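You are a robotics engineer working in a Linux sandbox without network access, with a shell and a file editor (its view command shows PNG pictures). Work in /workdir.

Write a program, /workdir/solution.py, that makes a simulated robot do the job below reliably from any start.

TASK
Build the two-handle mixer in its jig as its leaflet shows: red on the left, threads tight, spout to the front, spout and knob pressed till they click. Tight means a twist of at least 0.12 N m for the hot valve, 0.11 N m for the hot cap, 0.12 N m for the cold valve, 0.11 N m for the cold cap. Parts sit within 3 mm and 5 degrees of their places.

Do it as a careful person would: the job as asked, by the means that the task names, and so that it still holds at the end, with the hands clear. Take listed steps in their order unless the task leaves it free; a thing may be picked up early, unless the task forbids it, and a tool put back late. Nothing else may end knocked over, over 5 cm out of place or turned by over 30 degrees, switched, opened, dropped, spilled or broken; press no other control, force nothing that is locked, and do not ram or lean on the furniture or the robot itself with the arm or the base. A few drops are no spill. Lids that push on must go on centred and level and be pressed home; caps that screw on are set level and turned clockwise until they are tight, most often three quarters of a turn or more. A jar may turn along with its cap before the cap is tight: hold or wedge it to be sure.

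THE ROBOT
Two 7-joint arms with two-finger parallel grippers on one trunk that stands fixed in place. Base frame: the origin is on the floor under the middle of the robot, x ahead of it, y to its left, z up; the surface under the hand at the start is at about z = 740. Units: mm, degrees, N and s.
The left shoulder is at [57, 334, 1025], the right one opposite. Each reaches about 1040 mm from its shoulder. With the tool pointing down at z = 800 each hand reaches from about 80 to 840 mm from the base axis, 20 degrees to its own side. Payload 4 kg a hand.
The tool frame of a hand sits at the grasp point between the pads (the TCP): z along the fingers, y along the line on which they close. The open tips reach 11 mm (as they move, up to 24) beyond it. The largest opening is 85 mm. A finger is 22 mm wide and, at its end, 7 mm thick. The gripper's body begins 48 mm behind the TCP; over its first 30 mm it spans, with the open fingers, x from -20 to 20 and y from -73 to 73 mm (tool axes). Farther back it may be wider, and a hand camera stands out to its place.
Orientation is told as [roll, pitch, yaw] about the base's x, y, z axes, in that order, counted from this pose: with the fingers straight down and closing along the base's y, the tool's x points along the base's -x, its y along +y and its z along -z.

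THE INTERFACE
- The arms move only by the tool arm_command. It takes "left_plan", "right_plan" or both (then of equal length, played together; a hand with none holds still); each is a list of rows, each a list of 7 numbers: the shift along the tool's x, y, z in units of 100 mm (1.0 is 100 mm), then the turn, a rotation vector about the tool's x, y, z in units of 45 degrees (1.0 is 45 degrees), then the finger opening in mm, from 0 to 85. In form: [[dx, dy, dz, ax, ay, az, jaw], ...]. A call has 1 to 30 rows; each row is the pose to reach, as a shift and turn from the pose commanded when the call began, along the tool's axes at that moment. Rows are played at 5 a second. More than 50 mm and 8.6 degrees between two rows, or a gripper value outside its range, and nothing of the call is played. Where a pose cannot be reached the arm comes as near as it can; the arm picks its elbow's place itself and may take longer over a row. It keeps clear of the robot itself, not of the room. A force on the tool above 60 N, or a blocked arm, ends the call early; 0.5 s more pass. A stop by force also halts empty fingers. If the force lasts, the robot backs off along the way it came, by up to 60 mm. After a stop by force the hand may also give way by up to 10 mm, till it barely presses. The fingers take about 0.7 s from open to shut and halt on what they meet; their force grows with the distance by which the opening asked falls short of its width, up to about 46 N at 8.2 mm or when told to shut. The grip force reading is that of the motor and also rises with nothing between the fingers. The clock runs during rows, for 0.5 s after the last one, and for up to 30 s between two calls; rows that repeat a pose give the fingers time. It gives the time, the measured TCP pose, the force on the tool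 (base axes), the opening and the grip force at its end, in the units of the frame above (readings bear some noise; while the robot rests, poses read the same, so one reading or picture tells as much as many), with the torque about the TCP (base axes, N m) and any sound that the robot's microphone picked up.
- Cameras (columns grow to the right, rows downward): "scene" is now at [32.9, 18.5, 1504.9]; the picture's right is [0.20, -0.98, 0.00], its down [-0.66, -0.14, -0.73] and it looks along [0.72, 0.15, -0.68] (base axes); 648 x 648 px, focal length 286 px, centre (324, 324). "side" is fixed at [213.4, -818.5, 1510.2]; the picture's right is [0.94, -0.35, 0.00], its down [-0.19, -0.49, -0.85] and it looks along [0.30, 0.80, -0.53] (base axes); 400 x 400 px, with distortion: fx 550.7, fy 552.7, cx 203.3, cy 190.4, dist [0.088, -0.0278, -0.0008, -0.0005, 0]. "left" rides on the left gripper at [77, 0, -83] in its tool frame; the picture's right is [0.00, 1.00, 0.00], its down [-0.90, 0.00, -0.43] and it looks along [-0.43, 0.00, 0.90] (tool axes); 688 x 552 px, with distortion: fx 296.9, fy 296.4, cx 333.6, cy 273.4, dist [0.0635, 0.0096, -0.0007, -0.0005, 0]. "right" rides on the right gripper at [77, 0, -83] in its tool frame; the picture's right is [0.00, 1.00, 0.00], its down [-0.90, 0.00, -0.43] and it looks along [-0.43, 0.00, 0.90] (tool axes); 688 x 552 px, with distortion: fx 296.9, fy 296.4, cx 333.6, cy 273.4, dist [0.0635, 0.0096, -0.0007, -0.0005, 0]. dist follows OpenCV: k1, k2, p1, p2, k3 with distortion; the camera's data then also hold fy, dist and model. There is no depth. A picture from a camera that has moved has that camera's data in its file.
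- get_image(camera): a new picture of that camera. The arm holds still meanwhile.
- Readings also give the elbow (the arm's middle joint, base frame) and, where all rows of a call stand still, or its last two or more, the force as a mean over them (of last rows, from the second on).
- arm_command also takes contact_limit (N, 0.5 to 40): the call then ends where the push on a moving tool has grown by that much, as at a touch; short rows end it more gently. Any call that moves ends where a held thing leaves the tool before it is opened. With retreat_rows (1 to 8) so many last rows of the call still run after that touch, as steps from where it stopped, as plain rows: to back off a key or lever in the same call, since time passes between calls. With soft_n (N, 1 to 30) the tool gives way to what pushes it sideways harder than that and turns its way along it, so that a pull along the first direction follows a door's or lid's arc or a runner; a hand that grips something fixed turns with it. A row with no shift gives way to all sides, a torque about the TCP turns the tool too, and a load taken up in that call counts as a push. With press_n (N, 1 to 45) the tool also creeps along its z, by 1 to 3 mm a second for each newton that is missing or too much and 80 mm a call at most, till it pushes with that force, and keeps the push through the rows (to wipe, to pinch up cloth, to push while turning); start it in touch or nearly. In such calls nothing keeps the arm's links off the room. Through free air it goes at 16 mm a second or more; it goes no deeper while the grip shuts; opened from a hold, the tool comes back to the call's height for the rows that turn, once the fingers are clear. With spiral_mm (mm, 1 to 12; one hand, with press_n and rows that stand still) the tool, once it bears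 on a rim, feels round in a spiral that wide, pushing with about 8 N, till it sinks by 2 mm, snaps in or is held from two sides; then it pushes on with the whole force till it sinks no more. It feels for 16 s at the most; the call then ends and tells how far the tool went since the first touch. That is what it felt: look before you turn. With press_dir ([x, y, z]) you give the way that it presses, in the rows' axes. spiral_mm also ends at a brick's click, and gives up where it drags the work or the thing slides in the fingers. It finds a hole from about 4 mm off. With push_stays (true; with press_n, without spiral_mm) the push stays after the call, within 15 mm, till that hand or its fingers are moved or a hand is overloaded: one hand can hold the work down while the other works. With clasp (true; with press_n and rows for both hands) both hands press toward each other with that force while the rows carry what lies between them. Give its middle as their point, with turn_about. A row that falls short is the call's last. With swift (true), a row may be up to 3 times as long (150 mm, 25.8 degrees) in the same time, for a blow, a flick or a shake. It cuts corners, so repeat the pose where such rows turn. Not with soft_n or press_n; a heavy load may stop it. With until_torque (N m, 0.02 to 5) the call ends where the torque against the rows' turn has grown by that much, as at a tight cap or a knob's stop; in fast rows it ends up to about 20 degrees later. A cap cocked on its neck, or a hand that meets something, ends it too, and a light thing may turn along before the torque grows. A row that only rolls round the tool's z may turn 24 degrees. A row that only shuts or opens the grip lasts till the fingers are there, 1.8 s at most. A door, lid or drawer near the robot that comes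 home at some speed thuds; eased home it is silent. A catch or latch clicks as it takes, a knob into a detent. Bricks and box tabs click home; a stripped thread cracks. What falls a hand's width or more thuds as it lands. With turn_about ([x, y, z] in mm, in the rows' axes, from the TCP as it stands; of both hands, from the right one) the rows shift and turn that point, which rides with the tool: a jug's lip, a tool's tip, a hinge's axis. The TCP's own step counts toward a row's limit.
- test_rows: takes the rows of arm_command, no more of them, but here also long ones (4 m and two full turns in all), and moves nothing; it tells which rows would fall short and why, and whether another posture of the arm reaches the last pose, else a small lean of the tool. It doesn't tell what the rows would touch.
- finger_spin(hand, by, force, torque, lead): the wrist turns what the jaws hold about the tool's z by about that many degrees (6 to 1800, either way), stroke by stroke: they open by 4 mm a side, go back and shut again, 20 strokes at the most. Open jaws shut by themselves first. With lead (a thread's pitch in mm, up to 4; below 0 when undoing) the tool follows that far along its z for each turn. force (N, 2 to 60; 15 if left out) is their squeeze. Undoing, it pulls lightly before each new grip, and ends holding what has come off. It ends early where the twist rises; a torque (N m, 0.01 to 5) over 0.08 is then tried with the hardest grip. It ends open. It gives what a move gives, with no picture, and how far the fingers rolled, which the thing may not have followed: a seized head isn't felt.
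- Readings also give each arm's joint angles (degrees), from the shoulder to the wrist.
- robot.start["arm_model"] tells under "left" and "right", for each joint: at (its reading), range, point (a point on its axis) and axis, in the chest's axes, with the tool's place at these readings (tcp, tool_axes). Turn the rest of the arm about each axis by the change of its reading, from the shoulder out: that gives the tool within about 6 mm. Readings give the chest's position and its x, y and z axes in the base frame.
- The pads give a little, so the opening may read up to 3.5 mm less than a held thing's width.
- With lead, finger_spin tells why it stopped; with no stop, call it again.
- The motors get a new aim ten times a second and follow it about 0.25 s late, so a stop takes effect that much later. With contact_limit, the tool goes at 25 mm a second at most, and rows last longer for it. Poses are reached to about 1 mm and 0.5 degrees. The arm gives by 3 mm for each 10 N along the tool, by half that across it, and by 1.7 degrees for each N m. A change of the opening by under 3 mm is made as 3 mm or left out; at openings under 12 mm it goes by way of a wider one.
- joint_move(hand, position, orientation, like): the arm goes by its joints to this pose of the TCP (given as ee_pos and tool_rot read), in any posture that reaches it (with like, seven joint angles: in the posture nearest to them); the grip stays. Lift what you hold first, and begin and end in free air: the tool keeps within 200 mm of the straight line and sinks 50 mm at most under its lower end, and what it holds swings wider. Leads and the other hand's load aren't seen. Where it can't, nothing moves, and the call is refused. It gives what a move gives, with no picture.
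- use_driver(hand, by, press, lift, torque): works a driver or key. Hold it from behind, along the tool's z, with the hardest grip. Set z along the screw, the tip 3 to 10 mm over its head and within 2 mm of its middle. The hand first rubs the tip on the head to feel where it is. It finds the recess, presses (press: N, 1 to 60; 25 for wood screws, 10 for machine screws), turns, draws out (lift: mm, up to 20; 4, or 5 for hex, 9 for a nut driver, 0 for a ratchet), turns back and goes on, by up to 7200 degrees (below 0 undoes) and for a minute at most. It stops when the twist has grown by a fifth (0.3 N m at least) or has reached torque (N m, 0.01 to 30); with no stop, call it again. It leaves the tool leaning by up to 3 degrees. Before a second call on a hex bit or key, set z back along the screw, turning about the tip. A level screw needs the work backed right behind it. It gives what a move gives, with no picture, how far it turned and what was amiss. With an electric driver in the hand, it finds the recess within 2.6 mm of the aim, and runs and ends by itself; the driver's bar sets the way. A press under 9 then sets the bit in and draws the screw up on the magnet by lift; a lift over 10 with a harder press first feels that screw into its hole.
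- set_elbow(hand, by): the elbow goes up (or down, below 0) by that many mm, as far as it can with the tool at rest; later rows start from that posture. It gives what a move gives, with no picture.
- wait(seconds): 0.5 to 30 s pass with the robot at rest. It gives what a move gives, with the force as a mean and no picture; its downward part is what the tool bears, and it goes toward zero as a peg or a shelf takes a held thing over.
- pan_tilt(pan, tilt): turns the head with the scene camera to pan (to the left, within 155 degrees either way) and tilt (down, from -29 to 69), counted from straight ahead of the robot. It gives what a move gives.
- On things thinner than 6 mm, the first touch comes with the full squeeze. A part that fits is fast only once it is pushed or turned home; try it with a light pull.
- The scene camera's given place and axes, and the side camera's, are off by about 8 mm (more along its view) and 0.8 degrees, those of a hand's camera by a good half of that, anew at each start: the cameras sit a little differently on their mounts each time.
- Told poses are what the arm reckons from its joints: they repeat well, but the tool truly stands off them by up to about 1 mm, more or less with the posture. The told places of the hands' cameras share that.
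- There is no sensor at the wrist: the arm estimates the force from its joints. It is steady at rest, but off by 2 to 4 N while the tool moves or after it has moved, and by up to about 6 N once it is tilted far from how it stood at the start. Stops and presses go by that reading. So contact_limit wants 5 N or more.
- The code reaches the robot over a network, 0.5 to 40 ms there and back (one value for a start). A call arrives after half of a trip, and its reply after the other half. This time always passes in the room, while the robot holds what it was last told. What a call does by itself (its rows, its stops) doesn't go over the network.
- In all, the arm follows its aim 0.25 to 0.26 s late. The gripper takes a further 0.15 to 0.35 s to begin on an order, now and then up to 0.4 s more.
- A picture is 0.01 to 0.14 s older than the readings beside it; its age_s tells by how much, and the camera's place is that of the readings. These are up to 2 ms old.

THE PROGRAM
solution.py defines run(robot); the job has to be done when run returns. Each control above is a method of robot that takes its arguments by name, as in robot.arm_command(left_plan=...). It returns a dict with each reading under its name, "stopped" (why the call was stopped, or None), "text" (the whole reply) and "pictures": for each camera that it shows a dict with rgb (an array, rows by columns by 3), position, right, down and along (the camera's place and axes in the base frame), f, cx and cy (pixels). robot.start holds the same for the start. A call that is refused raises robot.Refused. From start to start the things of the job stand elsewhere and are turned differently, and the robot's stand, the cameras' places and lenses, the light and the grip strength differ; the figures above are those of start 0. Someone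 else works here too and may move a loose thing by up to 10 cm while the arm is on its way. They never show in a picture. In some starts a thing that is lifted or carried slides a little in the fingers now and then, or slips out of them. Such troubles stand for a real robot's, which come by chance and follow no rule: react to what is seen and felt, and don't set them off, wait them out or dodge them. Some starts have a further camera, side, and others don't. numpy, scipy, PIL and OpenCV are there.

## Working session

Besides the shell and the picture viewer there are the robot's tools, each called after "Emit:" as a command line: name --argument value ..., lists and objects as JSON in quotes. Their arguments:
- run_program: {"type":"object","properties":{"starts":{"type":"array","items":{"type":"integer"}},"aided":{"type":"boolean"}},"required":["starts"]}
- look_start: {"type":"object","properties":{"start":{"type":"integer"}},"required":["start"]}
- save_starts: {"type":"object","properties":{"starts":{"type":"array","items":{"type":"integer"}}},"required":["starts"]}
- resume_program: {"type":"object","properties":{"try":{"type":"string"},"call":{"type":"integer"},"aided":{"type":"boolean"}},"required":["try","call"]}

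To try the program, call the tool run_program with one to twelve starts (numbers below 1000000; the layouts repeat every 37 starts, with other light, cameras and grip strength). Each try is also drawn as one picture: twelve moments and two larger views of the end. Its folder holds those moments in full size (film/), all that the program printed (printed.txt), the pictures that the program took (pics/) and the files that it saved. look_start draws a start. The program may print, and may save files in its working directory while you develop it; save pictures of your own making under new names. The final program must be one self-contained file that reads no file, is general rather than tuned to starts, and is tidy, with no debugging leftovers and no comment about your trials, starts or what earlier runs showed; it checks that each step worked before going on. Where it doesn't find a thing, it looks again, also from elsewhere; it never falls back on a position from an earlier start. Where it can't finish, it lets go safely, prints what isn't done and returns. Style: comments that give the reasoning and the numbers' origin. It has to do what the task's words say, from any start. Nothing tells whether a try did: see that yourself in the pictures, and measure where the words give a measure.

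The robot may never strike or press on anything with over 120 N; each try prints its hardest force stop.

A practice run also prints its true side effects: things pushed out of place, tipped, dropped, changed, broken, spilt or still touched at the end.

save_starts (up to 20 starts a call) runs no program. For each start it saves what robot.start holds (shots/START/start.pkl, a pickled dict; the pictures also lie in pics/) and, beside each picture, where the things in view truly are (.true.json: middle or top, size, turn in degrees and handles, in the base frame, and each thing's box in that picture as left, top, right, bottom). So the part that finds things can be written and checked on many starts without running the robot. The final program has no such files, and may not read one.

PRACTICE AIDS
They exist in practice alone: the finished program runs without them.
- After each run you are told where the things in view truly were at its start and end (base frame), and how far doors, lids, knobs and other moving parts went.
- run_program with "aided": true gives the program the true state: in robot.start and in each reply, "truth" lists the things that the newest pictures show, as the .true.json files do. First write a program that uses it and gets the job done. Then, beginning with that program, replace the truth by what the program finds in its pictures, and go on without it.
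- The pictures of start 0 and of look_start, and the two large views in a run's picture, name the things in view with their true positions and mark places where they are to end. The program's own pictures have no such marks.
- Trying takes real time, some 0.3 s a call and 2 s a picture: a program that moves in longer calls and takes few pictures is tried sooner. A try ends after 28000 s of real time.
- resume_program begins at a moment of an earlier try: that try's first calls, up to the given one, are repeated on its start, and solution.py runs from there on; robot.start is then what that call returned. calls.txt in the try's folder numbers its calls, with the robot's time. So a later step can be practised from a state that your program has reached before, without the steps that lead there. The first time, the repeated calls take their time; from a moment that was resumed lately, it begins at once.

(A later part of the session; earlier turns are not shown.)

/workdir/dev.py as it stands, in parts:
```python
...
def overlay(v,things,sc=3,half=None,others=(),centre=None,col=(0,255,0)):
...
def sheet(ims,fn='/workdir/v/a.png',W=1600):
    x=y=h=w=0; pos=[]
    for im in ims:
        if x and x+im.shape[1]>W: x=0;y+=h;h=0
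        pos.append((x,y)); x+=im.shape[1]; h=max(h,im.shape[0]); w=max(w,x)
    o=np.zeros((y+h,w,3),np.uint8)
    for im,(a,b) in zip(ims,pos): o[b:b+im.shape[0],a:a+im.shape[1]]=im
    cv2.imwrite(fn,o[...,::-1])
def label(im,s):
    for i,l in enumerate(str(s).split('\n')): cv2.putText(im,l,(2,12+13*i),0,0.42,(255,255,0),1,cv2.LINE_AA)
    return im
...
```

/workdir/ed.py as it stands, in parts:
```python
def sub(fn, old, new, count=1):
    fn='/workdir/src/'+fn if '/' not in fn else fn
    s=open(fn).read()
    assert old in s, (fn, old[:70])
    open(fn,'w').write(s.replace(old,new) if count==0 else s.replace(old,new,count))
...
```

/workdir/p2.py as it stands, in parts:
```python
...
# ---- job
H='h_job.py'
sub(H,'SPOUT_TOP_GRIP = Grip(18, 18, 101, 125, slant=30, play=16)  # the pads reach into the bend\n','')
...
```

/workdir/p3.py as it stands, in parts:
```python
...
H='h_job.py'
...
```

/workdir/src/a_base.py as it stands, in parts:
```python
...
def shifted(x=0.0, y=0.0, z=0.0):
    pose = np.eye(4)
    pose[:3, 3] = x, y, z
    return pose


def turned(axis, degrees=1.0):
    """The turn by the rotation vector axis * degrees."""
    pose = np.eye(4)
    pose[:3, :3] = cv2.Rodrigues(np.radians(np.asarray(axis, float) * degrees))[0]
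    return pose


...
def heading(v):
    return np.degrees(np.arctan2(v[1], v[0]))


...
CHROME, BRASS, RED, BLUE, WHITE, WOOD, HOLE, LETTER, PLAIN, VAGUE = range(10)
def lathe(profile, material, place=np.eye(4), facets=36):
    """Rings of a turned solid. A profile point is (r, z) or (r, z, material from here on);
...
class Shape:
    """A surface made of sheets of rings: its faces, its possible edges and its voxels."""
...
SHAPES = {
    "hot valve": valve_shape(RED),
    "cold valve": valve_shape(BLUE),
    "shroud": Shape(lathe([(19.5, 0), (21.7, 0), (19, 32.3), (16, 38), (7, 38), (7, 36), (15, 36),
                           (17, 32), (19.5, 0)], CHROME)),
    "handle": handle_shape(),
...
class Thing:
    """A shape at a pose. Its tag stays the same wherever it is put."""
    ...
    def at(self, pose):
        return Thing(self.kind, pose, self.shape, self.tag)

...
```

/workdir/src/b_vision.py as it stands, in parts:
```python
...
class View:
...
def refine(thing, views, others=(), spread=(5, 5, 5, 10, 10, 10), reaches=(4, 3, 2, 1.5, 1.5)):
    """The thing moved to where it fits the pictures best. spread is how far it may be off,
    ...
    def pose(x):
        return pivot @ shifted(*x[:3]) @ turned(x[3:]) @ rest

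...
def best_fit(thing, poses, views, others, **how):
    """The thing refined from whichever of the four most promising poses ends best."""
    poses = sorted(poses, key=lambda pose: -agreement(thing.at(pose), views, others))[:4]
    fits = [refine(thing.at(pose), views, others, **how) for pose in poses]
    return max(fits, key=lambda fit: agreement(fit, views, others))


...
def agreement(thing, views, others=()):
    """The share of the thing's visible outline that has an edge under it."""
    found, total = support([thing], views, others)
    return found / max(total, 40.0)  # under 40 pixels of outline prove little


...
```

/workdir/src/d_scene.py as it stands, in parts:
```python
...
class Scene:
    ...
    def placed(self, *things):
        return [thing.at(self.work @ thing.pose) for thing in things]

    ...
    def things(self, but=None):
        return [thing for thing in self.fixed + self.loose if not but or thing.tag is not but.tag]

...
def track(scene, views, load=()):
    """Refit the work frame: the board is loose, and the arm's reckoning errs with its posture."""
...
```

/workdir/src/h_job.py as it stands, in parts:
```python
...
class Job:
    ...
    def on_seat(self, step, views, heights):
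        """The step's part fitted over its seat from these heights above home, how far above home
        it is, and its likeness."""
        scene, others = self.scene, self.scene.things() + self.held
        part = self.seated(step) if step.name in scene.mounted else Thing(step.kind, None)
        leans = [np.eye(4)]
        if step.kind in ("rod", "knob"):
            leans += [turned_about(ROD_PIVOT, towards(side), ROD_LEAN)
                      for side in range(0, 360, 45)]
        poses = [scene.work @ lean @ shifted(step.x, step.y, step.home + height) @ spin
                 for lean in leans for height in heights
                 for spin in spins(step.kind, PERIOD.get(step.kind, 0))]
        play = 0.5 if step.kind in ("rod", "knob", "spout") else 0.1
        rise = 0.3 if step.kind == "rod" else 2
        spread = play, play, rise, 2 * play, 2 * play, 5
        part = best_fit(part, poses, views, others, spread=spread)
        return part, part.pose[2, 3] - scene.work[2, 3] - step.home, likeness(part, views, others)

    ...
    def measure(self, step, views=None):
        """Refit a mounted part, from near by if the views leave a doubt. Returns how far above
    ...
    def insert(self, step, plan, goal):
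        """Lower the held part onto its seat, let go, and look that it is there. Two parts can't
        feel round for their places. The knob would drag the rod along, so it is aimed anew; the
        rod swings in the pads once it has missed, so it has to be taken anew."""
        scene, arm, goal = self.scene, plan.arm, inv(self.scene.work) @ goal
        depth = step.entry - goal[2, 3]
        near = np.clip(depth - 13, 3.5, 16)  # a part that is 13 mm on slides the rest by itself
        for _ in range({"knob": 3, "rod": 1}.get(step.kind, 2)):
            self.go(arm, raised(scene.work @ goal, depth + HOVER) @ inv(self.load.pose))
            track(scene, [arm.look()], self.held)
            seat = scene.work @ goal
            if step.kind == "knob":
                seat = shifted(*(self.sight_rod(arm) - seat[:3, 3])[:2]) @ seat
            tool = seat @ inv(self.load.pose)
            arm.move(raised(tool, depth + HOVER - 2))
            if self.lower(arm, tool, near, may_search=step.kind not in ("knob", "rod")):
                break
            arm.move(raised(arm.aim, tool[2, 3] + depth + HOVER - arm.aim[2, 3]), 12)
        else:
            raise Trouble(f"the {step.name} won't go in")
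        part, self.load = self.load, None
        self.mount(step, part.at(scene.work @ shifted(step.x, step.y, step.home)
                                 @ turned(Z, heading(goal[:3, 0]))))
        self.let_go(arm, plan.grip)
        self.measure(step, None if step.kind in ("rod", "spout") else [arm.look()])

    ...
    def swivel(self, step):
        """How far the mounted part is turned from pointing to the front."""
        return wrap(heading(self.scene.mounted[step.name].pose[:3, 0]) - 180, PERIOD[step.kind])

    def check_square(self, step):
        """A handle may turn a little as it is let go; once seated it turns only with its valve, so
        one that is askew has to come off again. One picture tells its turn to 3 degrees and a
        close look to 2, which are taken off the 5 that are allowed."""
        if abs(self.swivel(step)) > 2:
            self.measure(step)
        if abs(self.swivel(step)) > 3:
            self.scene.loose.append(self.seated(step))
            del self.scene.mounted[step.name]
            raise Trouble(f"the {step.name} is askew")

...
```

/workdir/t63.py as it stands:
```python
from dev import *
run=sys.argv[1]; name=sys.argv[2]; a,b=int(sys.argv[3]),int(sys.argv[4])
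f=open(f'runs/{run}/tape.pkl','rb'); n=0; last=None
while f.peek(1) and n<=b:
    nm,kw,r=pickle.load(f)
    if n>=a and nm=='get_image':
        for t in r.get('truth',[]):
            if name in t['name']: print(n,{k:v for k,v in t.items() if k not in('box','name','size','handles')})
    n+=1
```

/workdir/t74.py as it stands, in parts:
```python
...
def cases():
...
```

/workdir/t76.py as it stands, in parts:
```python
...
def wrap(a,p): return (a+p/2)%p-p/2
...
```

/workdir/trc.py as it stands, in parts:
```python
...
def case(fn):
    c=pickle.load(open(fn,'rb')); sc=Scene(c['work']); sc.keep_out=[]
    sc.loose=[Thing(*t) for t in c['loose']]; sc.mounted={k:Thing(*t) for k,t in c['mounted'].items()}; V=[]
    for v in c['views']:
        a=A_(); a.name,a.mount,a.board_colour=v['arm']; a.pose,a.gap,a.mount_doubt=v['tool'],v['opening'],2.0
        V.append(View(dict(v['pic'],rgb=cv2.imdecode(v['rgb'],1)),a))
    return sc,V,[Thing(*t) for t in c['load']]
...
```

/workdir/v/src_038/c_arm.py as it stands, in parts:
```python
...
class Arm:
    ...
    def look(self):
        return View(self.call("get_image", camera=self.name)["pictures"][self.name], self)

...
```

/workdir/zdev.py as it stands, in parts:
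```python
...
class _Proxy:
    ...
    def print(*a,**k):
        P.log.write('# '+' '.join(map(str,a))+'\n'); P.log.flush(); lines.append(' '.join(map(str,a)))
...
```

```bash
cd /workdir; python t63.py 041_start125 "cold valve" 270 420 | cut -c1-90 | awk '!s[$2$3$4$5$6$7]++'; echo; python t63.py 041_start116 "cold valve" 240 400 | cut -c1-90| awk '!s[$2$3$4$5$6$7]++'; echo;  python t63.py 036_start31 "hot valve" 150 400 | cut -c1-90| awk '!s[$2$3$4$5$6$7]++'; grep -n "^##" runs/*/log.txt | head -60 | cut -c1-200
```

```text
272 {'centre': [700.0, -51.0, 842.0], 'yaw': -170.0, 'tilt': 0, 'foot_top_z': [808.0, 875.
294 {'centre': [700.0, -50.0, 842.0], 'yaw': -170.0, 'tilt': 0, 'foot_top_z': [808.0, 875.

243 {'centre': [699.0, -1.0, 842.0], 'yaw': -170.0, 'tilt': 0, 'foot_top_z': [808.0, 875.0

162 {'centre': [600.0, 102.0, 842.0], 'yaw': 180.0, 'tilt': 0, 'foot_top_z': [808.0, 875.0
225 {'centre': [600.0, 101.0, 842.0], 'yaw': -180.0, 'tilt': 0, 'foot_top_z': [808.0, 875.
269 {'centre': [600.0, 102.0, 842.0], 'yaw': -180.0, 'tilt': 0, 'foot_top_z': [808.0, 875.
runs/021_start11/log.txt:285:## [('cross ', [101.0, 856.0], -179.0), ('hot va', [101.0, 842.0], -164.0), ('hot ca', [101.0, 877.0], -176.0)]
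runs/021_start11/log.txt:297:## [('cross ', [101.0, 856.0], -178.0), ('hot va', [101.0, 842.0], -164.0), ('hot ca', [101.0, 877.0], -176.0)]
runs/021_start11/log.txt:299:## [('cross ', [101.0, 856.0], -178.0), ('hot va', [101.0, 842.0], -164.0), ('hot ca', [101.0, 877.0], -176.0)]
runs/021_start11/log.txt:301:## [('cross ', [101.0, 856.0], -179.0), ('hot va', [101.0, 842.0], -164.0), ('hot ca', [101.0, 876.0], -51.0)]
runs/021_start11/log.txt:303:## [('cross ', [101.0, 856.0], -178.0), ('hot va', [101.0, 842.0], -164.0), ('hot ca', [101.0, 876.0], -106.0)]
runs/021_start11/log.txt:306:## [('cross ', [101.0, 856.0], -178.0), ('hot va', [101.0, 842.0], -164.0), ('hot ca', [101.0, 876.0], -106.0)]
runs/021_start11/log.txt:308:## [('cross ', [101.0, 856.0], -178.0), ('hot va', [101.0, 842.0], -164.0), ('hot ca', [101.0, 876.0], -106.0)]
runs/021_start11/log.txt:310:## [('cross ', [101.0, 856.0], -178.0), ('hot va', [101.0, 842.0], -164.0), ('hot ca', [101.0, 876.0], -106.0)]
runs/021_start11/log.txt:312:## [('cross ', [101.0, 856.0], -178.0), ('hot va', [101.0, 842.0], -164.0), ('hot ca', [101.0, 876.0], -106.0)]
runs/021_start11/log.txt:314:## [('cross ', [101.0, 856.0], -178.0), ('hot va', [101.0, 842.0], -164.0), ('hot ca', [101.0, 875.0], 19.0)]
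runs/021_start11/log.txt:316:## [('cross ', [101.0, 856.0], -178.0), ('hot va', [101.0, 842.0], -164.0), ('hot ca', [101.0, 875.0], -35.0)]
runs/021_start11/log.txt:319:## [('cross ', [101.0, 856.0], -178.0), ('hot va', [101.0, 842.0], -164.0), ('hot ca', [101.0, 875.0], -35.0)]
runs/021_start11/log.txt:321:## [('cross ', [101.0, 856.0], -178.0), ('hot va', [101.0, 842.0], -164.0), ('hot ca', [101.0, 875.0], -35.0)]
runs/021_start11/log.txt:323:## [('cross ', [101.0, 856.0], -178.0), ('hot va', [101.0, 842.0], -164.0), ('hot ca', [101.0, 875.0], -35.0)]
runs/021_start11/log.txt:325:## [('cross ', [101.0, 856.0], -178.0), ('hot va', [101.0, 842.0], -164.0), ('hot ca', [101.0, 875.0], -35.0)]
runs/021_start11/log.txt:327:## [('cross ', [101.0, 856.0], -178.0), ('hot va', [101.0, 842.0], -164.0), ('hot ca', [101.0, 874.0], 90.0)]
runs/021_start11/log.txt:329:## [('cross ', [101.0, 856.0], -178.0), ('hot va', [101.0, 842.0], -164.0), ('hot ca', [101.0, 874.0], 35.0)]
runs/021_start11/log.txt:332:## [('cross ', [101.0, 856.0], -178.0), ('hot va', [101.0, 842.0], -164.0), ('hot ca', [101.0, 874.0], 35.0)]
runs/021_start11/log.txt:334:## [('cross ', [101.0, 856.0], -178.0), ('hot va', [101.0, 842.0], -164.0), ('hot ca', [101.0, 874.0], 35.0)]
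runs/021_start11/log.txt:336:## [('cross ', [101.0, 856.0], -178.0), ('hot va', [101.0, 842.0], -164.0), ('hot ca', [101.0, 874.0], 35.0)]
runs/021_start11/log.txt:338:## [('cross ', [101.0, 856.0], -178.0), ('hot va', [101.0, 842.0], -164.0), ('hot ca', [101.0, 874.0], 35.0)]
runs/021_start11/log.txt:340:## [('cross ', [101.0, 856.0], -178.0), ('hot va', [101.0, 842.0], -164.0), ('hot ca', [101.0, 874.0], -9.0)]
runs/021_start11/log.txt:343:## [('cross ', [101.0, 856.0], -174.0), ('hot va', [101.0, 842.0], -160.0), ('hot ca', [101.0, 874.0], 165.0)]
runs/021_start11/log.txt:346:## [('cross ', [101.0, 856.0], -175.0), ('hot va', [101.0, 842.0], -161.0), ('hot ca', [101.0, 874.0], 159.0)]
runs/021_start11/log.txt:349:## [('cross ', [101.0, 856.0], -175.0), ('hot va', [101.0, 842.0], -160.0), ('hot ca', [101.0, 874.0], 158.0)]
runs/021_start11/log.txt:352:## [('cross ', [101.0, 856.0], -175.0), ('hot va', [101.0, 842.0], -160.0), ('hot ca', [101.0, 874.0], 158.0)]
runs/021_start11/log.txt:372:## [('cross ', [-1.0, 856.0], -3.0), ('cold v', [-1.0, 842.0], 90.0), ('cold c', [-1.0, 877.0], 110.0)]
runs/021_start11/log.txt:375:## [('cross ', [-1.0, 856.0], -3.0), ('cold v', [-1.0, 842.0], 90.0), ('cold c', [-1.0, 877.0], 110.0)]
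runs/021_start11/log.txt:386:## [('cross ', [-1.0, 856.0], -3.0), ('cold v', [-1.0, 842.0], 90.0), ('cold c', [-1.0, 877.0], 110.0)]
runs/021_start11/log.txt:388:## [('cross ', [-1.0, 856.0], -3.0), ('cold v', [-1.0, 842.0], 90.0), ('cold c', [-1.0, 877.0], 110.0)]
runs/021_start11/log.txt:390:## [('cross ', [-1.0, 856.0], -2.0), ('cold v', [-1.0, 842.0], 90.0), ('cold c', [-1.0, 876.0], -128.0)]
runs/021_start11/log.txt:392:## [('cross ', [-1.0, 856.0], -2.0), ('cold v', [-1.0, 842.0], 90.0), ('cold c', [-1.0, 876.0], 169.0)]
runs/021_start11/log.txt:395:## [('cross ', [-1.0, 856.0], -2.0), ('cold v', [-1.0, 842.0], 90.0), ('cold c', [-1.0, 876.0], 169.0)]
runs/021_start11/log.txt:397:## [('cross ', [-1.0, 856.0], -2.0), ('cold v', [-1.0, 842.0], 90.0), ('cold c', [-1.0, 876.0], 169.0)]
runs/021_start11/log.txt:399:## [('cross ', [-1.0, 856.0], -2.0), ('cold v', [-1.0, 842.0], 90.0), ('cold c', [-1.0, 876.0], 169.0)]
runs/021_start11/log.txt:401:## [('cross ', [-1.0, 856.0], -2.0), ('cold v', [-1.0, 842.0], 90.0), ('cold c', [-1.0, 876.0], 169.0)]
runs/021_start11/log.txt:403:## [('cross ', [-1.0, 856.0], -2.0), ('cold v', [-1.0, 842.0], 90.0), ('cold c', [-1.0, 875.0], -67.0)]
runs/021_start11/log.txt:405:## [('cross ', [-1.0, 856.0], -2.0), ('cold v', [-1.0, 842.0], 90.0), ('cold c', [-1.0, 875.0], -130.0)]
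runs/021_start11/log.txt:408:## [('cross ', [-1.0, 856.0], -2.0), ('cold v', [-1.0, 842.0], 90.0), ('cold c', [-1.0, 875.0], -130.0)]
runs/021_start11/log.txt:410:## [('cross ', [-1.0, 856.0], -2.0), ('cold v', [-1.0, 842.0], 90.0), ('cold c', [-1.0, 875.0], -130.0)]
runs/021_start11/log.txt:412:## [('cross ', [-1.0, 856.0], -2.0), ('cold v', [-1.0, 842.0], 90.0), ('cold c', [-1.0, 875.0], -130.0)]
runs/021_start11/log.txt:414:## [('cross ', [-1.0, 856.0], -2.0), ('cold v', [-1.0, 842.0], 90.0), ('cold c', [-1.0, 875.0], -130.0)]
runs/021_start11/log.txt:416:## [('cross ', [-1.0, 856.0], -2.0), ('cold v', [-1.0, 842.0], 90.0), ('cold c', [-1.0, 874.0], -7.0)]
runs/021_start11/log.txt:418:## [('cross ', [-1.0, 856.0], -2.0), ('cold v', [-1.0, 842.0], 90.0), ('cold c', [-1.0, 874.0], -71.0)]
runs/021_start11/log.txt:421:## [('cross ', [-1.0, 856.0], -2.0), ('cold v', [-1.0, 842.0], 90.0), ('cold c', [-1.0, 874.0], -71.0)]
runs/021_start11/log.txt:423:## [('cross ', [-1.0, 856.0], -2.0), ('cold v', [-1.0, 842.0], 90.0), ('cold c', [-1.0, 874.0], -71.0)]
runs/021_start11/log.txt:425:## [('cross ', [-1.0, 856.0], -2.0), ('cold v', [-1.0, 842.0], 90.0), ('cold c', [-1.0, 874.0], -71.0)]
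runs/021_start11/log.txt:427:## [('cross ', [-1.0, 856.0], -2.0), ('cold v', [-1.0, 842.0], 90.0), ('cold c', [-1.0, 874.0], -71.0)]
runs/021_start11/log.txt:429:## [('cross ', [-1.0, 856.0], 0.0), ('cold v', [-1.0, 842.0], 92.0), ('cold c', [-1.0, 874.0], 107.0)]
runs/021_start11/log.txt:432:## [('cross ', [-1.0, 856.0], 0.0), ('cold v', [-1.0, 842.0], 93.0), ('cold c', [-1.0, 874.0], 99.0)]
runs/021_start11/log.txt:435:## [('cross ', [-1.0, 856.0], 2.0), ('cold v', [-1.0, 842.0], 94.0), ('cold c', [-1.0, 874.0], 98.0)]
runs/021_start11/log.txt:438:## [('cross ', [-1.0, 856.0], 2.0), ('cold v', [-1.0, 842.0], 94.0), ('cold c', [-1.0, 874.0], 98.0)]
runs/021_start11/log.txt:460:## []
runs/021_start14/log.txt:357:## [('cross ', [51.0, 856.0], -180.0), ('hot va', [51.0, 842.0], 101.0), ('hot ca', [51.0, 877.0], 97.0)]
runs/021_start14/log.txt:368:## [('cross ', [51.0, 856.0], -180.0), ('hot va', [51.0, 842.0], 101.0), ('hot ca', [51.0, 877.0], 97.0)]
runs/021_start14/log.txt:370:## [('cross ', [51.0, 856.0], -180.0), ('hot va', [51.0, 842.0], 101.0), ('hot ca', [51.0, 877.0], 97.0)]
runs/021_start14/log.txt:372:## [('cross ', [51.0, 856.0], -180.0), ('hot va', [51.0, 842.0], 101.0), ('hot ca', [51.0, 876.0], -43.0)]
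runs/021_start14/log.txt:375:## [('cross ', [51.0, 856.0], -180.0), ('hot va', [51.0, 842.0], 101.0), ('hot ca', [51.0, 876.0], -43.0)]
runs/021_start14/log.txt:377:## [('cross ', [51.0, 856.0], -180.0), ('hot va', [51.0, 842.0], 101.0), ('hot ca', [51.0, 876.0], -43.0)]
runs/021_start14/log.txt:379:## [('cross ', [51.0, 856.0], -180.0), ('hot va', [51.0, 842.0], 101.0), ('hot ca', [51.0, 876.0], -43.0)]
```

```bash
cd /workdir; cat > t77.py <<'E'
from t74 import *
ims=[]
for fn,step,true in cases():
    if not any(k in fn for k in sys.argv[1:]): continue
    sc,V,load=case(fn); track(sc,V); others=sc.things(); part=sc.placed(sc.mounted[step.name])[0]
    t=part.at(sc.work@shifted(step.x,step.y,step.home)@turned(Z,true))
    for v in V:
        ims.append(label(overlay(v,[t],sc=510,others=others),f'{fn[13:-4]} {true}'))
sheet(ims,W=1540)
E
python t77.py t116_0265 t116_0269 t125_0294 t66_0310 t35_0221
```

```text
(no output)
```

View /workdir/v/a.png

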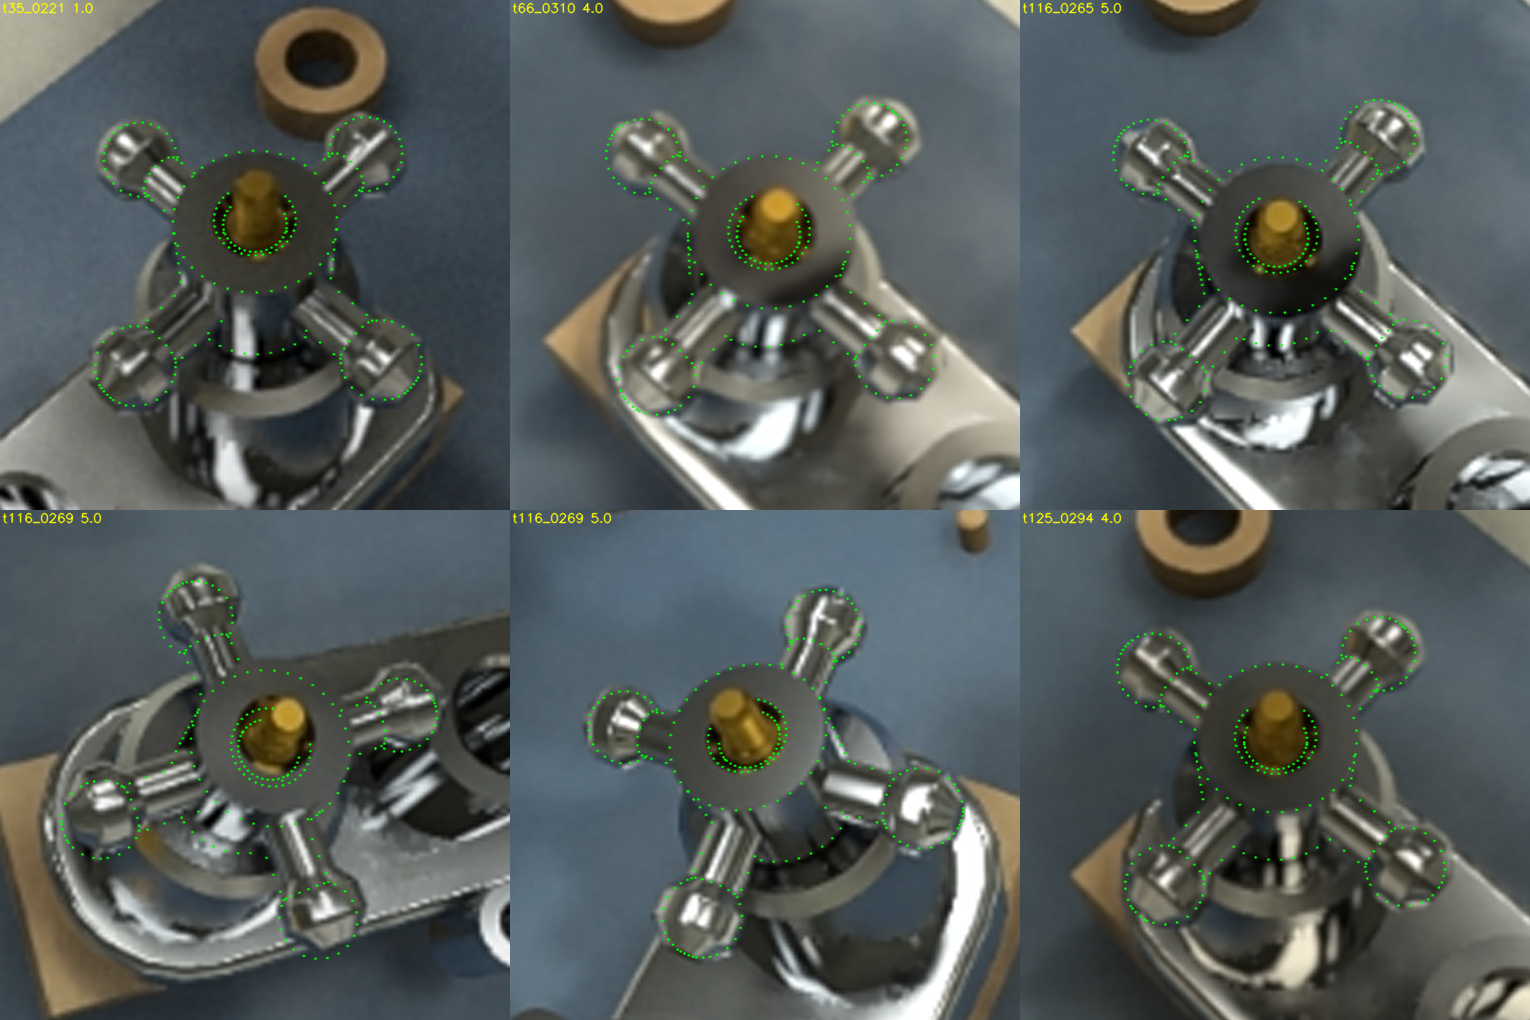

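```bash
cd /workdir; cat > t78.py <<'E'
from t74 import *
C=[]
for fn,step,true in cases():
    sc,V,load=case(fn); track(sc,V); part=sc.placed(sc.mounted[step.name])[0]
    C.append((fn,step,true,sc,V,[o for o in sc.things() if o.tag is not part.tag]))
def shape(ra,z0,z1,z2,z3,rk,rt,h):
    hub = lathe([(4.3, 1.2), (5.5, 0), (11, 0), (11, 20), (5.5, 20), (4.3, 18.8), (4.3, 1.2)],CHROME)
    arm=[(0,9),(ra,9),(ra,z0),(rk,z1),(rk,z2),(rt,z3),(0,z3)]
    return Shape(hub, *(lathe(arm, CHROME, shifted(z=h) @ turned(Z, spin) @ turned(Y, 90), 16) for spin in (0, 90, 180, 270)))
def at(sh,c,a): return Thing('handle',c[3].work@shifted(c[1].x,c[1].y,c[1].home)@turned(Z,a),sh)
if __name__=='__main__':
    p=np.array([3,19,22.5,25.5,29,5.5,2.5,10.]); S=C[::2]
    def score(p):
        sh=shape(*p); return np.mean([agreement(refine(at(sh,c,c[2]),c[4],c[5],(1,1,0.3,0.2,0.2,0.5),(2,1.5)),c[4],c[5]) for c in S])
    print('old',np.mean([agreement(refine(at(SHAPES['handle'],c,c[2]),c[4],c[5],(1,1,0.3,0.2,0.2,0.5),(2,1.5)),c[4],c[5]) for c in S]))
    best=score(p); print(p,best,flush=True)
    for d in (0.5,0.25):
      for i in range(len(p)):
        for s in (1,-1):
            moved=False
            while True:
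                q=p.copy(); q[i]+=s*d; v=score(q)
                if v<=best: break
                p,best,moved=q,v,True
            if moved: break
      print(p,best,flush=True)
E
time python t78.py
```

```text
old 0.46269292284343694
[ 3.  19.  22.5 25.5 29.   5.5  2.5 10. ] 0.4279074818231618
[ 4.  18.5 22.  26.  29.5  5.5  2.  11. ] 0.5000935944060427
[ 4.   18.5  22.   26.   29.25  5.5   2.25 11.  ] 0.506830521565819
real	0m15.907s
user	0m15.632s
sys	0m0.298s
```

```bash
cd /workdir; cat > t79.py <<'E'
from t78 import *
sh=shape(*map(float,sys.argv[1].split(',')))
ims=[];E=[]
yaw=lambda t:round(wrap(heading(t.pose[:3,0]),90),1)
for c in C:
    fn,step,true,sc,V,others=c
    sp=(1,1,2,0.2,0.2,5)
    F=[refine(at(sh,c,a),V,others,spread=sp) for a in (-6,-3,0,3,6)]; A=[agreement(f,V,others) for f in F]; b=F[np.argmax(A)]
    print(fn[13:-4],len(V),true,[yaw(f) for f in F],'best',yaw(b),round(max(A),2),(b.pose-at(sh,c,0).pose)[:3,3]); E.append((yaw(b)-true,yaw(F[2])-true))
    if any(k in fn for k in 't116_0265 t116_0269 t125_0294 t66_0310 t35_0221'.split()):
        for v in V: ims.append(label(overlay(v,[b],sc=510,others=others),f'{fn[13:-4]} {true}'))
print(np.mean(E,0),np.std(E,0),np.abs(E).max(0)); sheet(ims,W=1540)
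E
python t79.py 4,18.5,22,26,29.25,5.5,2.25,11
```

```text
t21_0229 1 0.0 [-1.8, 1.1, 1.8, 1.9, 2.0] best 1.9 0.52 [ 0.28 -0.12 -0.58]
t21_0250 1 -1.0 [-2.1, -1.8, -1.6, -0.6, 0.7] best -1.8 0.49 [ 0.19  0.06 -0.5 ]
t21_0254 2 -1.0 [-2.1, -1.6, -1.0, -0.7, 2.7] best -0.7 0.46 [ 0.35 -0.71 -0.92]
t35_0221 1 1.0 [0.4, 1.1, 2.0, 2.2, 2.4] best 2.4 0.55 [ 0.19 -0.29 -0.18]
t35_0225 2 1.0 [0.6, 1.2, 1.2, 1.3, 1.4] best 1.4 0.51 [ 0.33 -0.71  0.42]
t35_0247 1 0.0 [-1.5, -1.0, 1.4, 2.3, 2.4] best -1.0 0.52 [-0.64 -0.41 -0.27]
t6_0240 1 0.0 [-1.2, 0.9, 1.6, 1.6, 1.7] best 0.9 0.52 [ 0.24 -0.36 -0.67]
t6_0262 1 1.0 [-0.3, -0.2, -0.2, 1.0, 2.8] best -0.2 0.53 [-0.49 -0.11  0.1 ]
t66_0259 1 -3.0 [-0.5, -0.4, -0.5, -0.4, 7.3] best -0.5 0.49 [-0.9  -0.49 -0.53]
t66_0263 2 -3.0 [-2.5, -2.5, -2.5, -2.4, 3.5] best -2.5 0.49 [-0.59 -0.11 -0.05]
t66_0287 1 0.0 [-0.6, -0.3, -0.2, -0.1, 0.5] best -0.3 0.51 [ 0.02 -0.23 -0.87]
t66_0310 1 4.0 [-8.0, 2.4, 2.4, 2.4, 2.5] best 2.4 0.59 [-0.89  0.35 -0.63]
t111_0215 1 1.0 [-0.8, -0.2, 2.5, 2.6, 2.7] best -0.2 0.58 [ 0.15 -0.5  -0.16]
t111_0219 2 1.0 [0.2, 1.3, 1.5, 1.7, 1.7] best 1.3 0.54 [ 0.27 -0.68  0.48]
t111_0243 1 1.0 [-0.8, 0.2, 1.4, 2.0, 2.1] best 1.4 0.53 [-0.25 -0.53 -0.45]
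t116_0243 1 -1.0 [-0.9, 0.2, 1.3, 1.3, 1.4] best 0.2 0.51 [-0.64 -0.22 -1.11]
t116_0265 1 5.0 [-6.9, 2.9, 3.1, 3.2, 6.0] best 3.1 0.61 [-0.3   0.57 -1.84]
t116_0269 2 5.0 [-6.0, 2.8, 4.4, 5.1, 5.1] best 4.4 0.54 [-0.94  0.67  1.68]
t118_0211 1 -1.0 [-2.2, -2.1, -1.2, 2.3, 2.3] best -1.2 0.5 [-0.37 -0.41 -0.26]
t118_0232 1 -3.0 [-2.4, -2.4, -2.2, -2.2, 4.8] best -2.4 0.58 [-0.81  0.61 -0.41]
t125_0244 1 2.0 [-9.3, 2.0, 2.7, 2.9, 3.1] best 2.7 0.54 [ 0.5   0.32 -1.08]
t125_0248 2 2.0 [0.9, 2.4, 2.6, 2.6, 2.8] best 2.4 0.49 [0.51 0.74 0.39]
t125_0272 1 -1.0 [-1.1, -1.0, -0.6, -0.6, 6.4] best -0.6 0.65 [-0.11 -0.33 -0.74]
t125_0294 1 4.0 [-7.2, 2.1, 2.2, 2.3, 3.9] best 2.3 0.52 [-0.25  0.48  0.16]
t132_0242 1 -1.0 [-0.6, -0.4, 1.0, 1.1, 1.3] best -0.4 0.5 [ 0.05  0.26 -0.59]
t132_0263 1 2.0 [-5.9, 0.1, 0.2, 0.3, 0.6] best 0.2 0.52 [-0.77 -0.03  0.03]
t143_0259 1 1.0 [-1.1, 0.4, 1.8, 2.6, 2.8] best 0.4 0.52 [-0.01 -0.12 -0.49]
t143_0263 2 1.0 [0.4, 0.5, 0.6, 0.6, 0.6] best 0.6 0.49 [ 0.12 -0.25  0.43]
t143_0285 1 -1.0 [-3.4, -3.3, -3.2, 3.0, 3.4] best -3.3 0.42 [ 1.22 -0.8  -0.04]
[-0.11  0.22] [1.16 1.29] [2.5 2.5]
```

View /workdir/v/a.png

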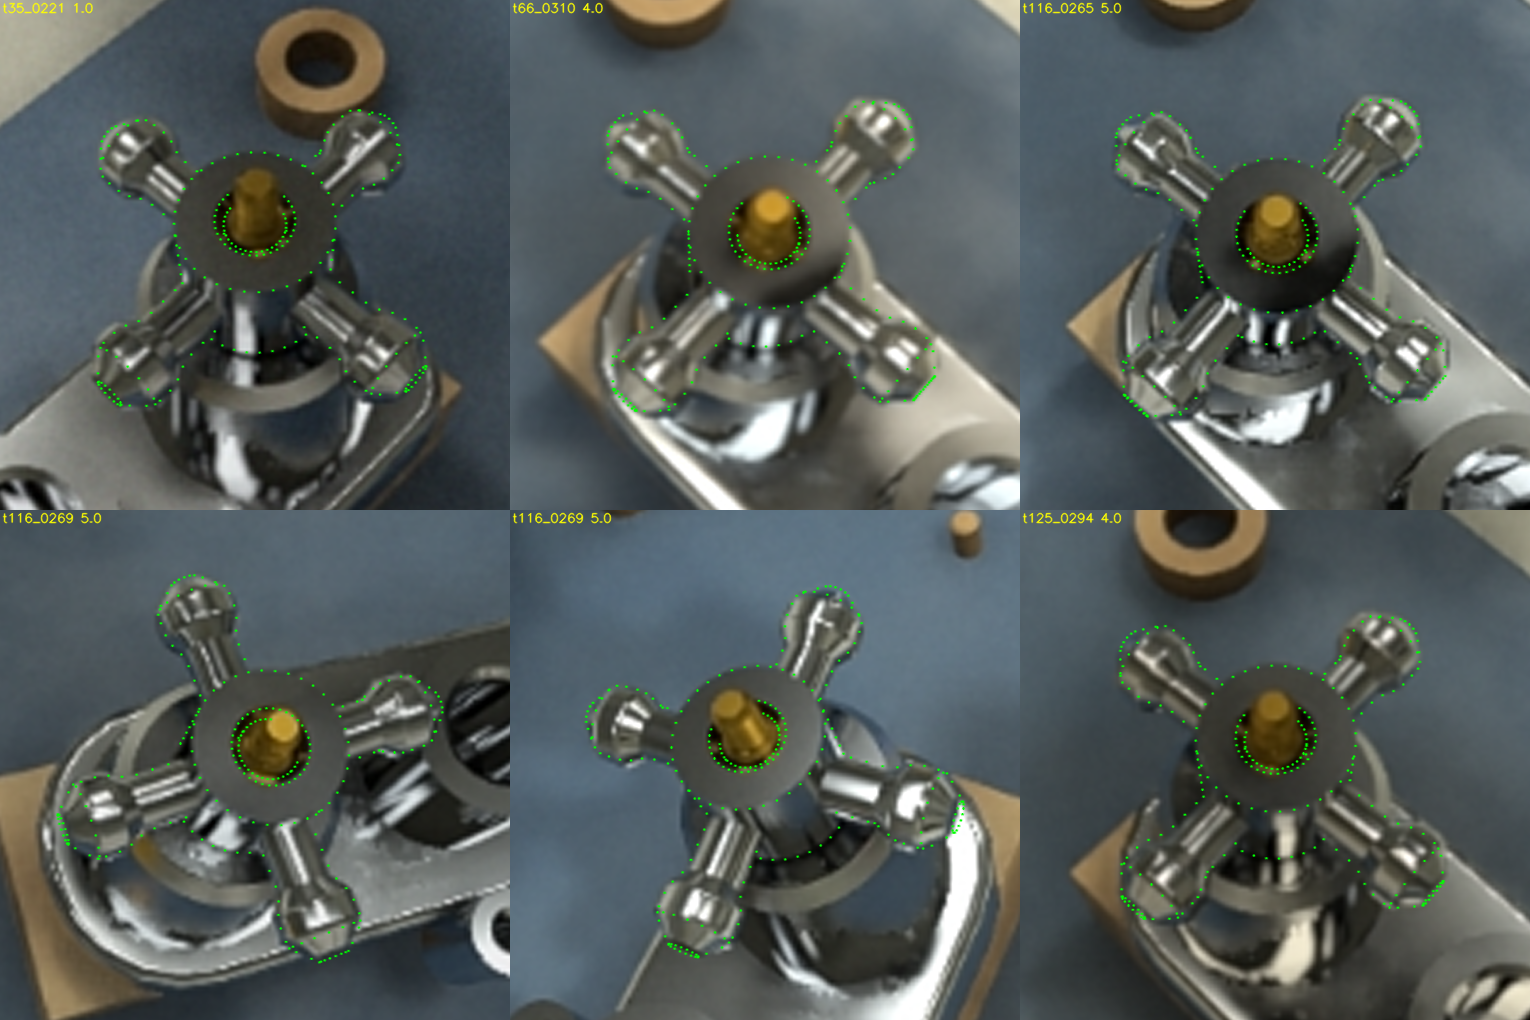

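```bash
cd /workdir; cat > t80.py <<'E'
from t78 import *
yaw=lambda t:wrap(heading(t.pose[:3,0]),90)
for p in ([4,18.5,22,26,29.25,5.5,2.25,11],[4,18.5,22,26,29.25,5.5,2.25,10],[3.8,19,22,26,29,5.8,2.5,10],[3.8,19,22,26,29,5.8,2.5,11],[4,19,22,26,29,6,3,10],[4,19,22,26,29,6,3,11],[3.5,19,22,26,29,5.5,3,11],None):
    sh=shape(*p) if p else SHAPES['handle']; E={1:[],2:[]}; S=[]; H=[]
    for c in C:
        fn,step,true,sc,V,others=c
        b=best_fit(at(sh,c,0),[at(sh,c,a).pose for a in range(-45,45,3)],V,others,spread=(1,1,2,0.2,0.2,5))
        E[len(V)].append(yaw(b)-true); S.append(agreement(b,V,others)); H.append((b.pose-at(sh,c,0).pose)[2,3])
    print(p,'score',round(np.mean(S),3),'h',round(np.mean(H),2),'one',np.round([np.mean(E[1]),np.std(E[1]),np.abs(E[1]).max()],2),'two',np.round(E[2],1),flush=True)
E
python t80.py; sed -n 1,30p bench.py
```

```text
[4, 18.5, 22, 26, 29.25, 5.5, 2.25, 11] score 0.525 h -0.3 one [-0.18  1.3   2.46] two [ 0.3  0.4  0.5  0.3 -0.6  0.4 -0.4]
[4, 18.5, 22, 26, 29.25, 5.5, 2.25, 10] score 0.52 h -0.06 one [0.24 1.57 2.63] two [ 0.5  0.3  0.3  0.3 -1.1  1.  -0.2]
[3.8, 19, 22, 26, 29, 5.8, 2.5, 10] score 0.487 h 0.05 one [0.33 1.41 2.42] two [-0.7 -0.3  0.3 -0.1  0.2  0.6 -0.3]
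[3.8, 19, 22, 26, 29, 5.8, 2.5, 11] score 0.483 h -0.19 one [-0.05  0.95  1.7 ] two [-0.5 -0.2  0.4 -0.   0.2  0.2 -0.1]
[4, 19, 22, 26, 29, 6, 3, 10] score 0.484 h -0.01 one [0.18 1.03 1.91] two [-0.9  0.1  0.6 -0.2 -0.7  0.3 -0.1]
[4, 19, 22, 26, 29, 6, 3, 11] score 0.473 h -0.38 one [-0.16  0.79  1.5 ] two [-0.9  0.1  0.4 -0.3  0.3  0.2 -0.1]
[3.5, 19, 22, 26, 29, 5.5, 3, 11] score 0.485 h -0.21 one [0.39 1.4  2.62] two [-0.  -1.1  0.4 -0.5 -0.4  0.  -0.1]
None score 0.506 h 0.02 one [0.76 1.59 2.28] two [ 0.1 -1.4 -0.9  1.8 -0.3  2.2 -2. ]
exec(open("dev.py").read())
import types
def load(fn):
    c=pickle.load(open(fn,'rb')); scene=Scene(c['work']); scene.keep_out=[]
    scene.loose=[Thing(*t) for t in c['loose']]; scene.mounted={k:Thing(*t) for k,t in c['mounted'].items()}
    V=[]
    for d in c['views']:
        v=View.__new__(View); v.__dict__.update(d); v.rgb=cv2.imdecode(d['rgb'],1)
        v.arm=types.SimpleNamespace(name=d['arm'][0],mount=d['arm'][1],board_colour=d['arm'][2],mount_doubt=2.0); V.append(v)
    return c,scene,V
def truths(V,kind):
    out=[]
    for v in V[::-1]:
        for t in v.truth or []:
            if NAMES.get(t['name'])==kind and not any(np.linalg.norm(np.subtract(o['centre'],t['centre']))<12 for o in out): out.append(t)
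    return out
def err(thing,V):
    return min([np.linalg.norm(thing.centre-t['centre']) for t in truths(V,thing.kind)]+[999])
def tag(fn): return ('n' if '031_' in fn else '')+fn.split('_start')[1][:-4].replace('_search_0',':').replace('_reloc_0',':')
def cases(what,after=60): return [f for f in sorted(glob.glob(f'v/cases/*_{what}_*.pkl')) if int(f[-8:-4])>after]
```

```bash
cd /workdir; grep -n "def handle_shape" -A9 src/a_base.py; grep -n "COLLAR\|sight_foot" src/*.py; cat dry.py | head -70; ls v/cases | wc -l; grep -l "from bench\|bench.py" t*.py
```

```text
209:def handle_shape():
210-    hub = lathe([(4.3, 1.2), (5.5, 0), (11, 0), (11, 20), (5.5, 20), (4.3, 18.8), (4.3, 1.2)],
211-                CHROME)
212-    arm = [(0, 9), (3.5, 9)] + [(5.5 * np.sin(phi), 23.5 - 5.5 * np.cos(phi))
213-                                for phi in np.linspace(0.69, np.pi, 9)]
214-    return Shape(hub, *(lathe(arm, CHROME, shifted(z=10) @ turned(Z, spin) @ turned(Y, 90), 16)
215-                        for spin in (0, 90, 180, 270)))
216-
217-
218-def spout_stem():
src/a_base.py:274:COLLAR = 83.0  # its middle, from the rod's foot
src/e_search.py:217:        seen = apply(part.pose, [0 * Z, COLLAR * Z])
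src/e_search.py:226:    surest = apply(part.pose, COLLAR * Z) if part.kind == "rod" else part.centre
"""Dry run of the job's logic with an ideal robot and no vision."""
exec(open('dev.py').read())
from scipy.spatial.transform import Rotation as Rot
import traceback
T0=tape('020_start0')[0][2] if not glob.glob('v/start0.pkl') else pickle.load(open('v/start0.pkl','rb'))
T0=dict(T0,pictures={}); pickle.dump(T0,open('v/start0.pkl','wb'))
class Fake:
    class Refused(Exception): pass
    def __init__(s):
        s.start=dict(T0); r=dict(T0); s.pose={n:Arm(None,r,n).pose for n in('left','right')}; s.width=0; s.rows=0; s.tq=0; s.calls=0
    def arm_command(s,left_plan=None,right_plan=None,**o):
        h='left' if left_plan else 'right'; rows=np.array(left_plan or right_plan); s.rows+=len(rows); s.calls+=1
        assert len(rows)<=30
        P=[np.eye(4)]+[shifted(*r[:3]*100)@turned(r[3:6]*45) for r in rows]
        for a,b in zip(P,P[1:]):
            assert np.linalg.norm(a[:3,3]-b[:3,3])<50 and np.linalg.norm(rotation_vector(inv(a)@b))<8.6,'row too long'
        p=s.pose[h]=s.pose[h]@P[-1]
        if 'until_torque' in o: s.tq+=abs(sum(rotation_vector(inv(a)@b)[2] for a,b in zip(P,P[1:])))
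        gap=max(rows[-1,6],s.width)+2*('until_torque' in o and s.tq>1080)
        if rows[-1,6]>s.width: s.width=0
        return {f'{h}_ee_pos':p[:3,3],f'{h}_tool_rot':Rot.from_matrix((p@FINGERS_DOWN)[:3,:3]).as_euler('xyz',degrees=True),f'{h}_finger_gap':gap,
                f'{h}_elbow':[0,0,1440],f'{h}_joint angles':[0]*6+[-(1 if h=='left' else -1)*s.job.arms[h=='right'].roll(p)],'stopped':None,'text':'heard: snap' if 'press_n' in o else ''}
_NOMINAL=False
Arm.look=lambda s:None
Arm.unwind=lambda s:None
Arm.parked=True
Arm.contorted=False
track=lambda *a:None
refine=lambda t,*a,**k:t
agreement=lambda *a:1
relocate=lambda part,scene,views:part
Job.sight_load=lambda s,arm,view:s.load
def on_seat(s,step,views,heights):
    p=s.seated(step)
    if step.kind=='knob' and s.tips.get(len(s.done),0)<2 and 'knob' in s.fast:
        s.tips[len(s.done)]=2; p=p.at(s.scene.work@turned_about(ROD_PIVOT,unit(np.r_[np.random.randn(2),0]),2.5)@shifted(step.x,step.y,step.home))
    return p,0,1
Job.on_seat=on_seat; Job.sight_rod=lambda s,arm: apply(s.seated(ROD).pose,95*Z)
_g=Job.grasp
def grasp(s,arm,grip,name,jaw=0): arm.robot.width=grip.narrow; _g(arm,grip,name,jaw)
Job.grasp=grasp
_s=Job.screw
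def screw(s,step): s.arms[0].robot.tq=0; _s(s,step)
Job.screw=screw
_sd=Job.set_down
def set_down(s,arm,tool,grip):
    part=s.load; _sd(s,arm,tool,grip); s.scene.loose.append(part.at(tool@part.pose))
Job.set_down=set_down
_p=print
def dry(work,loose,verbose=False):
    global print
    R=Fake(); job=R.job=Job(R); job.tips={}; job.scene=Scene(work); job.scene.loose=list(loose); out=[]
    def print(*a):
        l=' '.join(map(str,a))
        if verbose or ': ' in l or 'False' in l or l.startswith('hold') or 'valve True' in l or 'knob True' in l: out.append(l)
    t0=time.time()
    try:
        for a in job.arms: a.move(a.parking); a.rest_posture=np.zeros(7)
        for st in STEPS: job.install(st)
        job.inspect(); job.park()
    except Exception as e: out.append(traceback.format_exc()[-700:] if not isinstance(e,Trouble) else str(e))
    print=_p
    return f'{len(job.done)} done, {R.calls} calls {R.rows} rows {time.time()-t0:.0f}s | '+' | '.join(out)
def layout(s):
    tr=alltruth([(0,0,{'truth':json.load(open(f))['things']}) for f in glob.glob(f'shots/{s}/pics/*.true.json')])
    board=[t for f in glob.glob(f'shots/{s}/pics/*.true.json') for t in json.load(open(f))['things'] if t['name']=='tap body'][0]
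    work=shifted(board['centre'][0]-7,board['centre'][1],750); scene=Scene(work); loose=[]
    for t in tr:
        k=NAMES[t['name']]; sh=SHAPES[k]
        if k=='spout': p=work@shifted(*SPOUT_STAND)@turned(Z,90)@turned(Y,3)
427
t49.py
t51.py
t52.py
t60.py
t66.py
```

```bash
cd /workdir; cat > /tmp/p.py <<'E'
from ed import *
sub('a_base.py','''    arm = [(0, 9), (3.5, 9)] + [(5.5 * np.sin(phi), 23.5 - 5.5 * np.cos(phi))
                                for phi in np.linspace(0.69, np.pi, 9)]
''','''    arm = [(0, 9), (4, 9), (4, 19), (6, 22), (6, 26), (3, 29), (0, 29)]
''')
sub('h_job.py','''        rise = 0.3 if step.kind == "rod" else 2
        spread = play, play, rise, 2 * play, 2 * play, 5
''','''        aside = 1 if step.kind == "handle" else play  # lest the board's error pass for a turn
        rise = 0.3 if step.kind == "rod" else 2
        spread = aside, aside, rise, 2 * play, 2 * play, 5
''')
sub('h_job.py','''        one that is askew has to come off again. One picture tells its turn to 3 degrees and a
        close look to 2, which are taken off the 5 that are allowed."""
        if abs(self.swivel(step)) > 2:
            self.measure(step)
        if abs(self.swivel(step)) > 3:
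''','''        one that is askew has to come off again. A close look tells its turn to about 1 degree;
        twice that is taken off the 5 that are allowed."""
        if abs(self.swivel(step)) > 3:
''')
sub('h_job.py','''None if step.kind in ("rod", "spout") else [arm.look()])''','''None if step.kind in ("handle", "rod", "spout") else [arm.look()])''')
E
python /tmp/p.py; cat > t81.py <<'E'
from t74 import *
E={1:[],2:[]}
for fn,step,true in cases():
    sc,V,load=case(fn); track(sc,V)
    class J: scene=sc; held=[]; seated=Job.seated
    part,h,s=Job.on_seat(J(),step,V,{0})
    E[len(V)].append(round(wrap(heading(part.pose[:3,0]),90)-true,1)); print(round(h,1),round(s,2),end=' | ')
print(); print(E)
E
python t81.py; cat t60.py; sed -i '/^Job.sight_load/d' dry.py; timeout 500 python dry.py 0,5,13 | cut -c1-600
```

```text
-0.4 0.45 | -0.2 0.46 | -0.8 0.4 | 0.3 0.5 | 0.6 0.48 | 0.1 0.48 | -0.4 0.46 | 0.2 0.51 | -0.6 0.39 | 0.2 0.46 | -0.5 0.39 | -0.4 0.51 | 0.1 0.57 | 0.7 0.5 | 0.1 0.49 | -1.2 0.45 | -1.4 0.54 | 1.8 0.48 | -0.0 0.46 | 0.2 0.51 | -0.8 0.52 | 0.6 0.48 | 0.2 0.56 | -0.2 0.49 | -0.4 0.42 | -0.1 0.48 | 0.1 0.47 | 0.8 0.46 | 0.2 0.38 | 
{1: [1.7, -0.5, 0.6, 0.9, 1.5, -0.8, 2.4, -0.4, -1.2, -0.4, 0.1, 1.9, -1.6, 1.3, 0.2, 0.4, 0.1, -1.4, 1.7, -1.5, 0.7, -0.5], 2: [-0.8, 0.1, 0.6, -0.2, -0.7, 0.3, -0.1]}
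exec(open("bench.py").read())
c0=candidates; keep=[]
def candidates(kind,trials,views,scene):
    F=c0(kind,trials,views,scene); keep.extend(F); return F
for fn in cases('search'):
    if tag(fn) not in sys.argv[1:]: continue
    c,scene,V=load(fn); search(c['arg'],scene,V)
    s,t=max(keep,key=lambda p:p[0]); k=scene.things(); near=views_of(t.sample,V,k,4)
    print(s,[round(f,2) for f in (agreement(t,near,k),likeness(t,near,k),plausibility(t,scene),distinctness(t,scene,near))],[v.n for v in near])
    sheet([label(overlay(v,[t],sc=380,others=k),v.n) for v in V],W=1520)
0 12 done, 498 calls 3443 rows 67s | plan hot valve True left 6.8 [538.  21. 761.] 90 lean 31 60 | plan cold valve True left 2.9 [585.  10. 784.] 0 lean 0 0 | plan knob True left 3.5 [ 680. -110.  760.] 0 lean 20 20 | hold knob left 2.9 0.0 lean 5 | hold knob left 3.6 2.5 lean 3 | hold knob left 3.8 2.5 lean 2
5 12 done, 577 calls 3818 rows 83s | plan hot valve True left 5.8 [582.  17. 761.] 90 lean 40 50 | plan cold valve True right 3.4 [635. -90. 784.] 0 lean 10 10 | plan knob False right 4.5 [ 747.  -186.   757.5] 90 lean 0 0 | plan knob True right 6.2 [620.  -10.  757.5] 90 lean 50 40 | hold knob left 3.5 0.0 lean 15 | hold knob left 4.2 2.5 lean 17
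13 12 done, 572 calls 3712 rows 73s | plan hot valve True left 5.6 [540. -32. 751.] 90 lean 10 80 | plan cold valve True right 3.4 [635. -90. 784.] 0 lean 10 10 | plan knob True right 3.4 [ 730. -210.  760.] 0 lean 20 20 | hold knob left 3.5 0.0 lean 15 | hold knob left 4.1 2.5 lean 20
```

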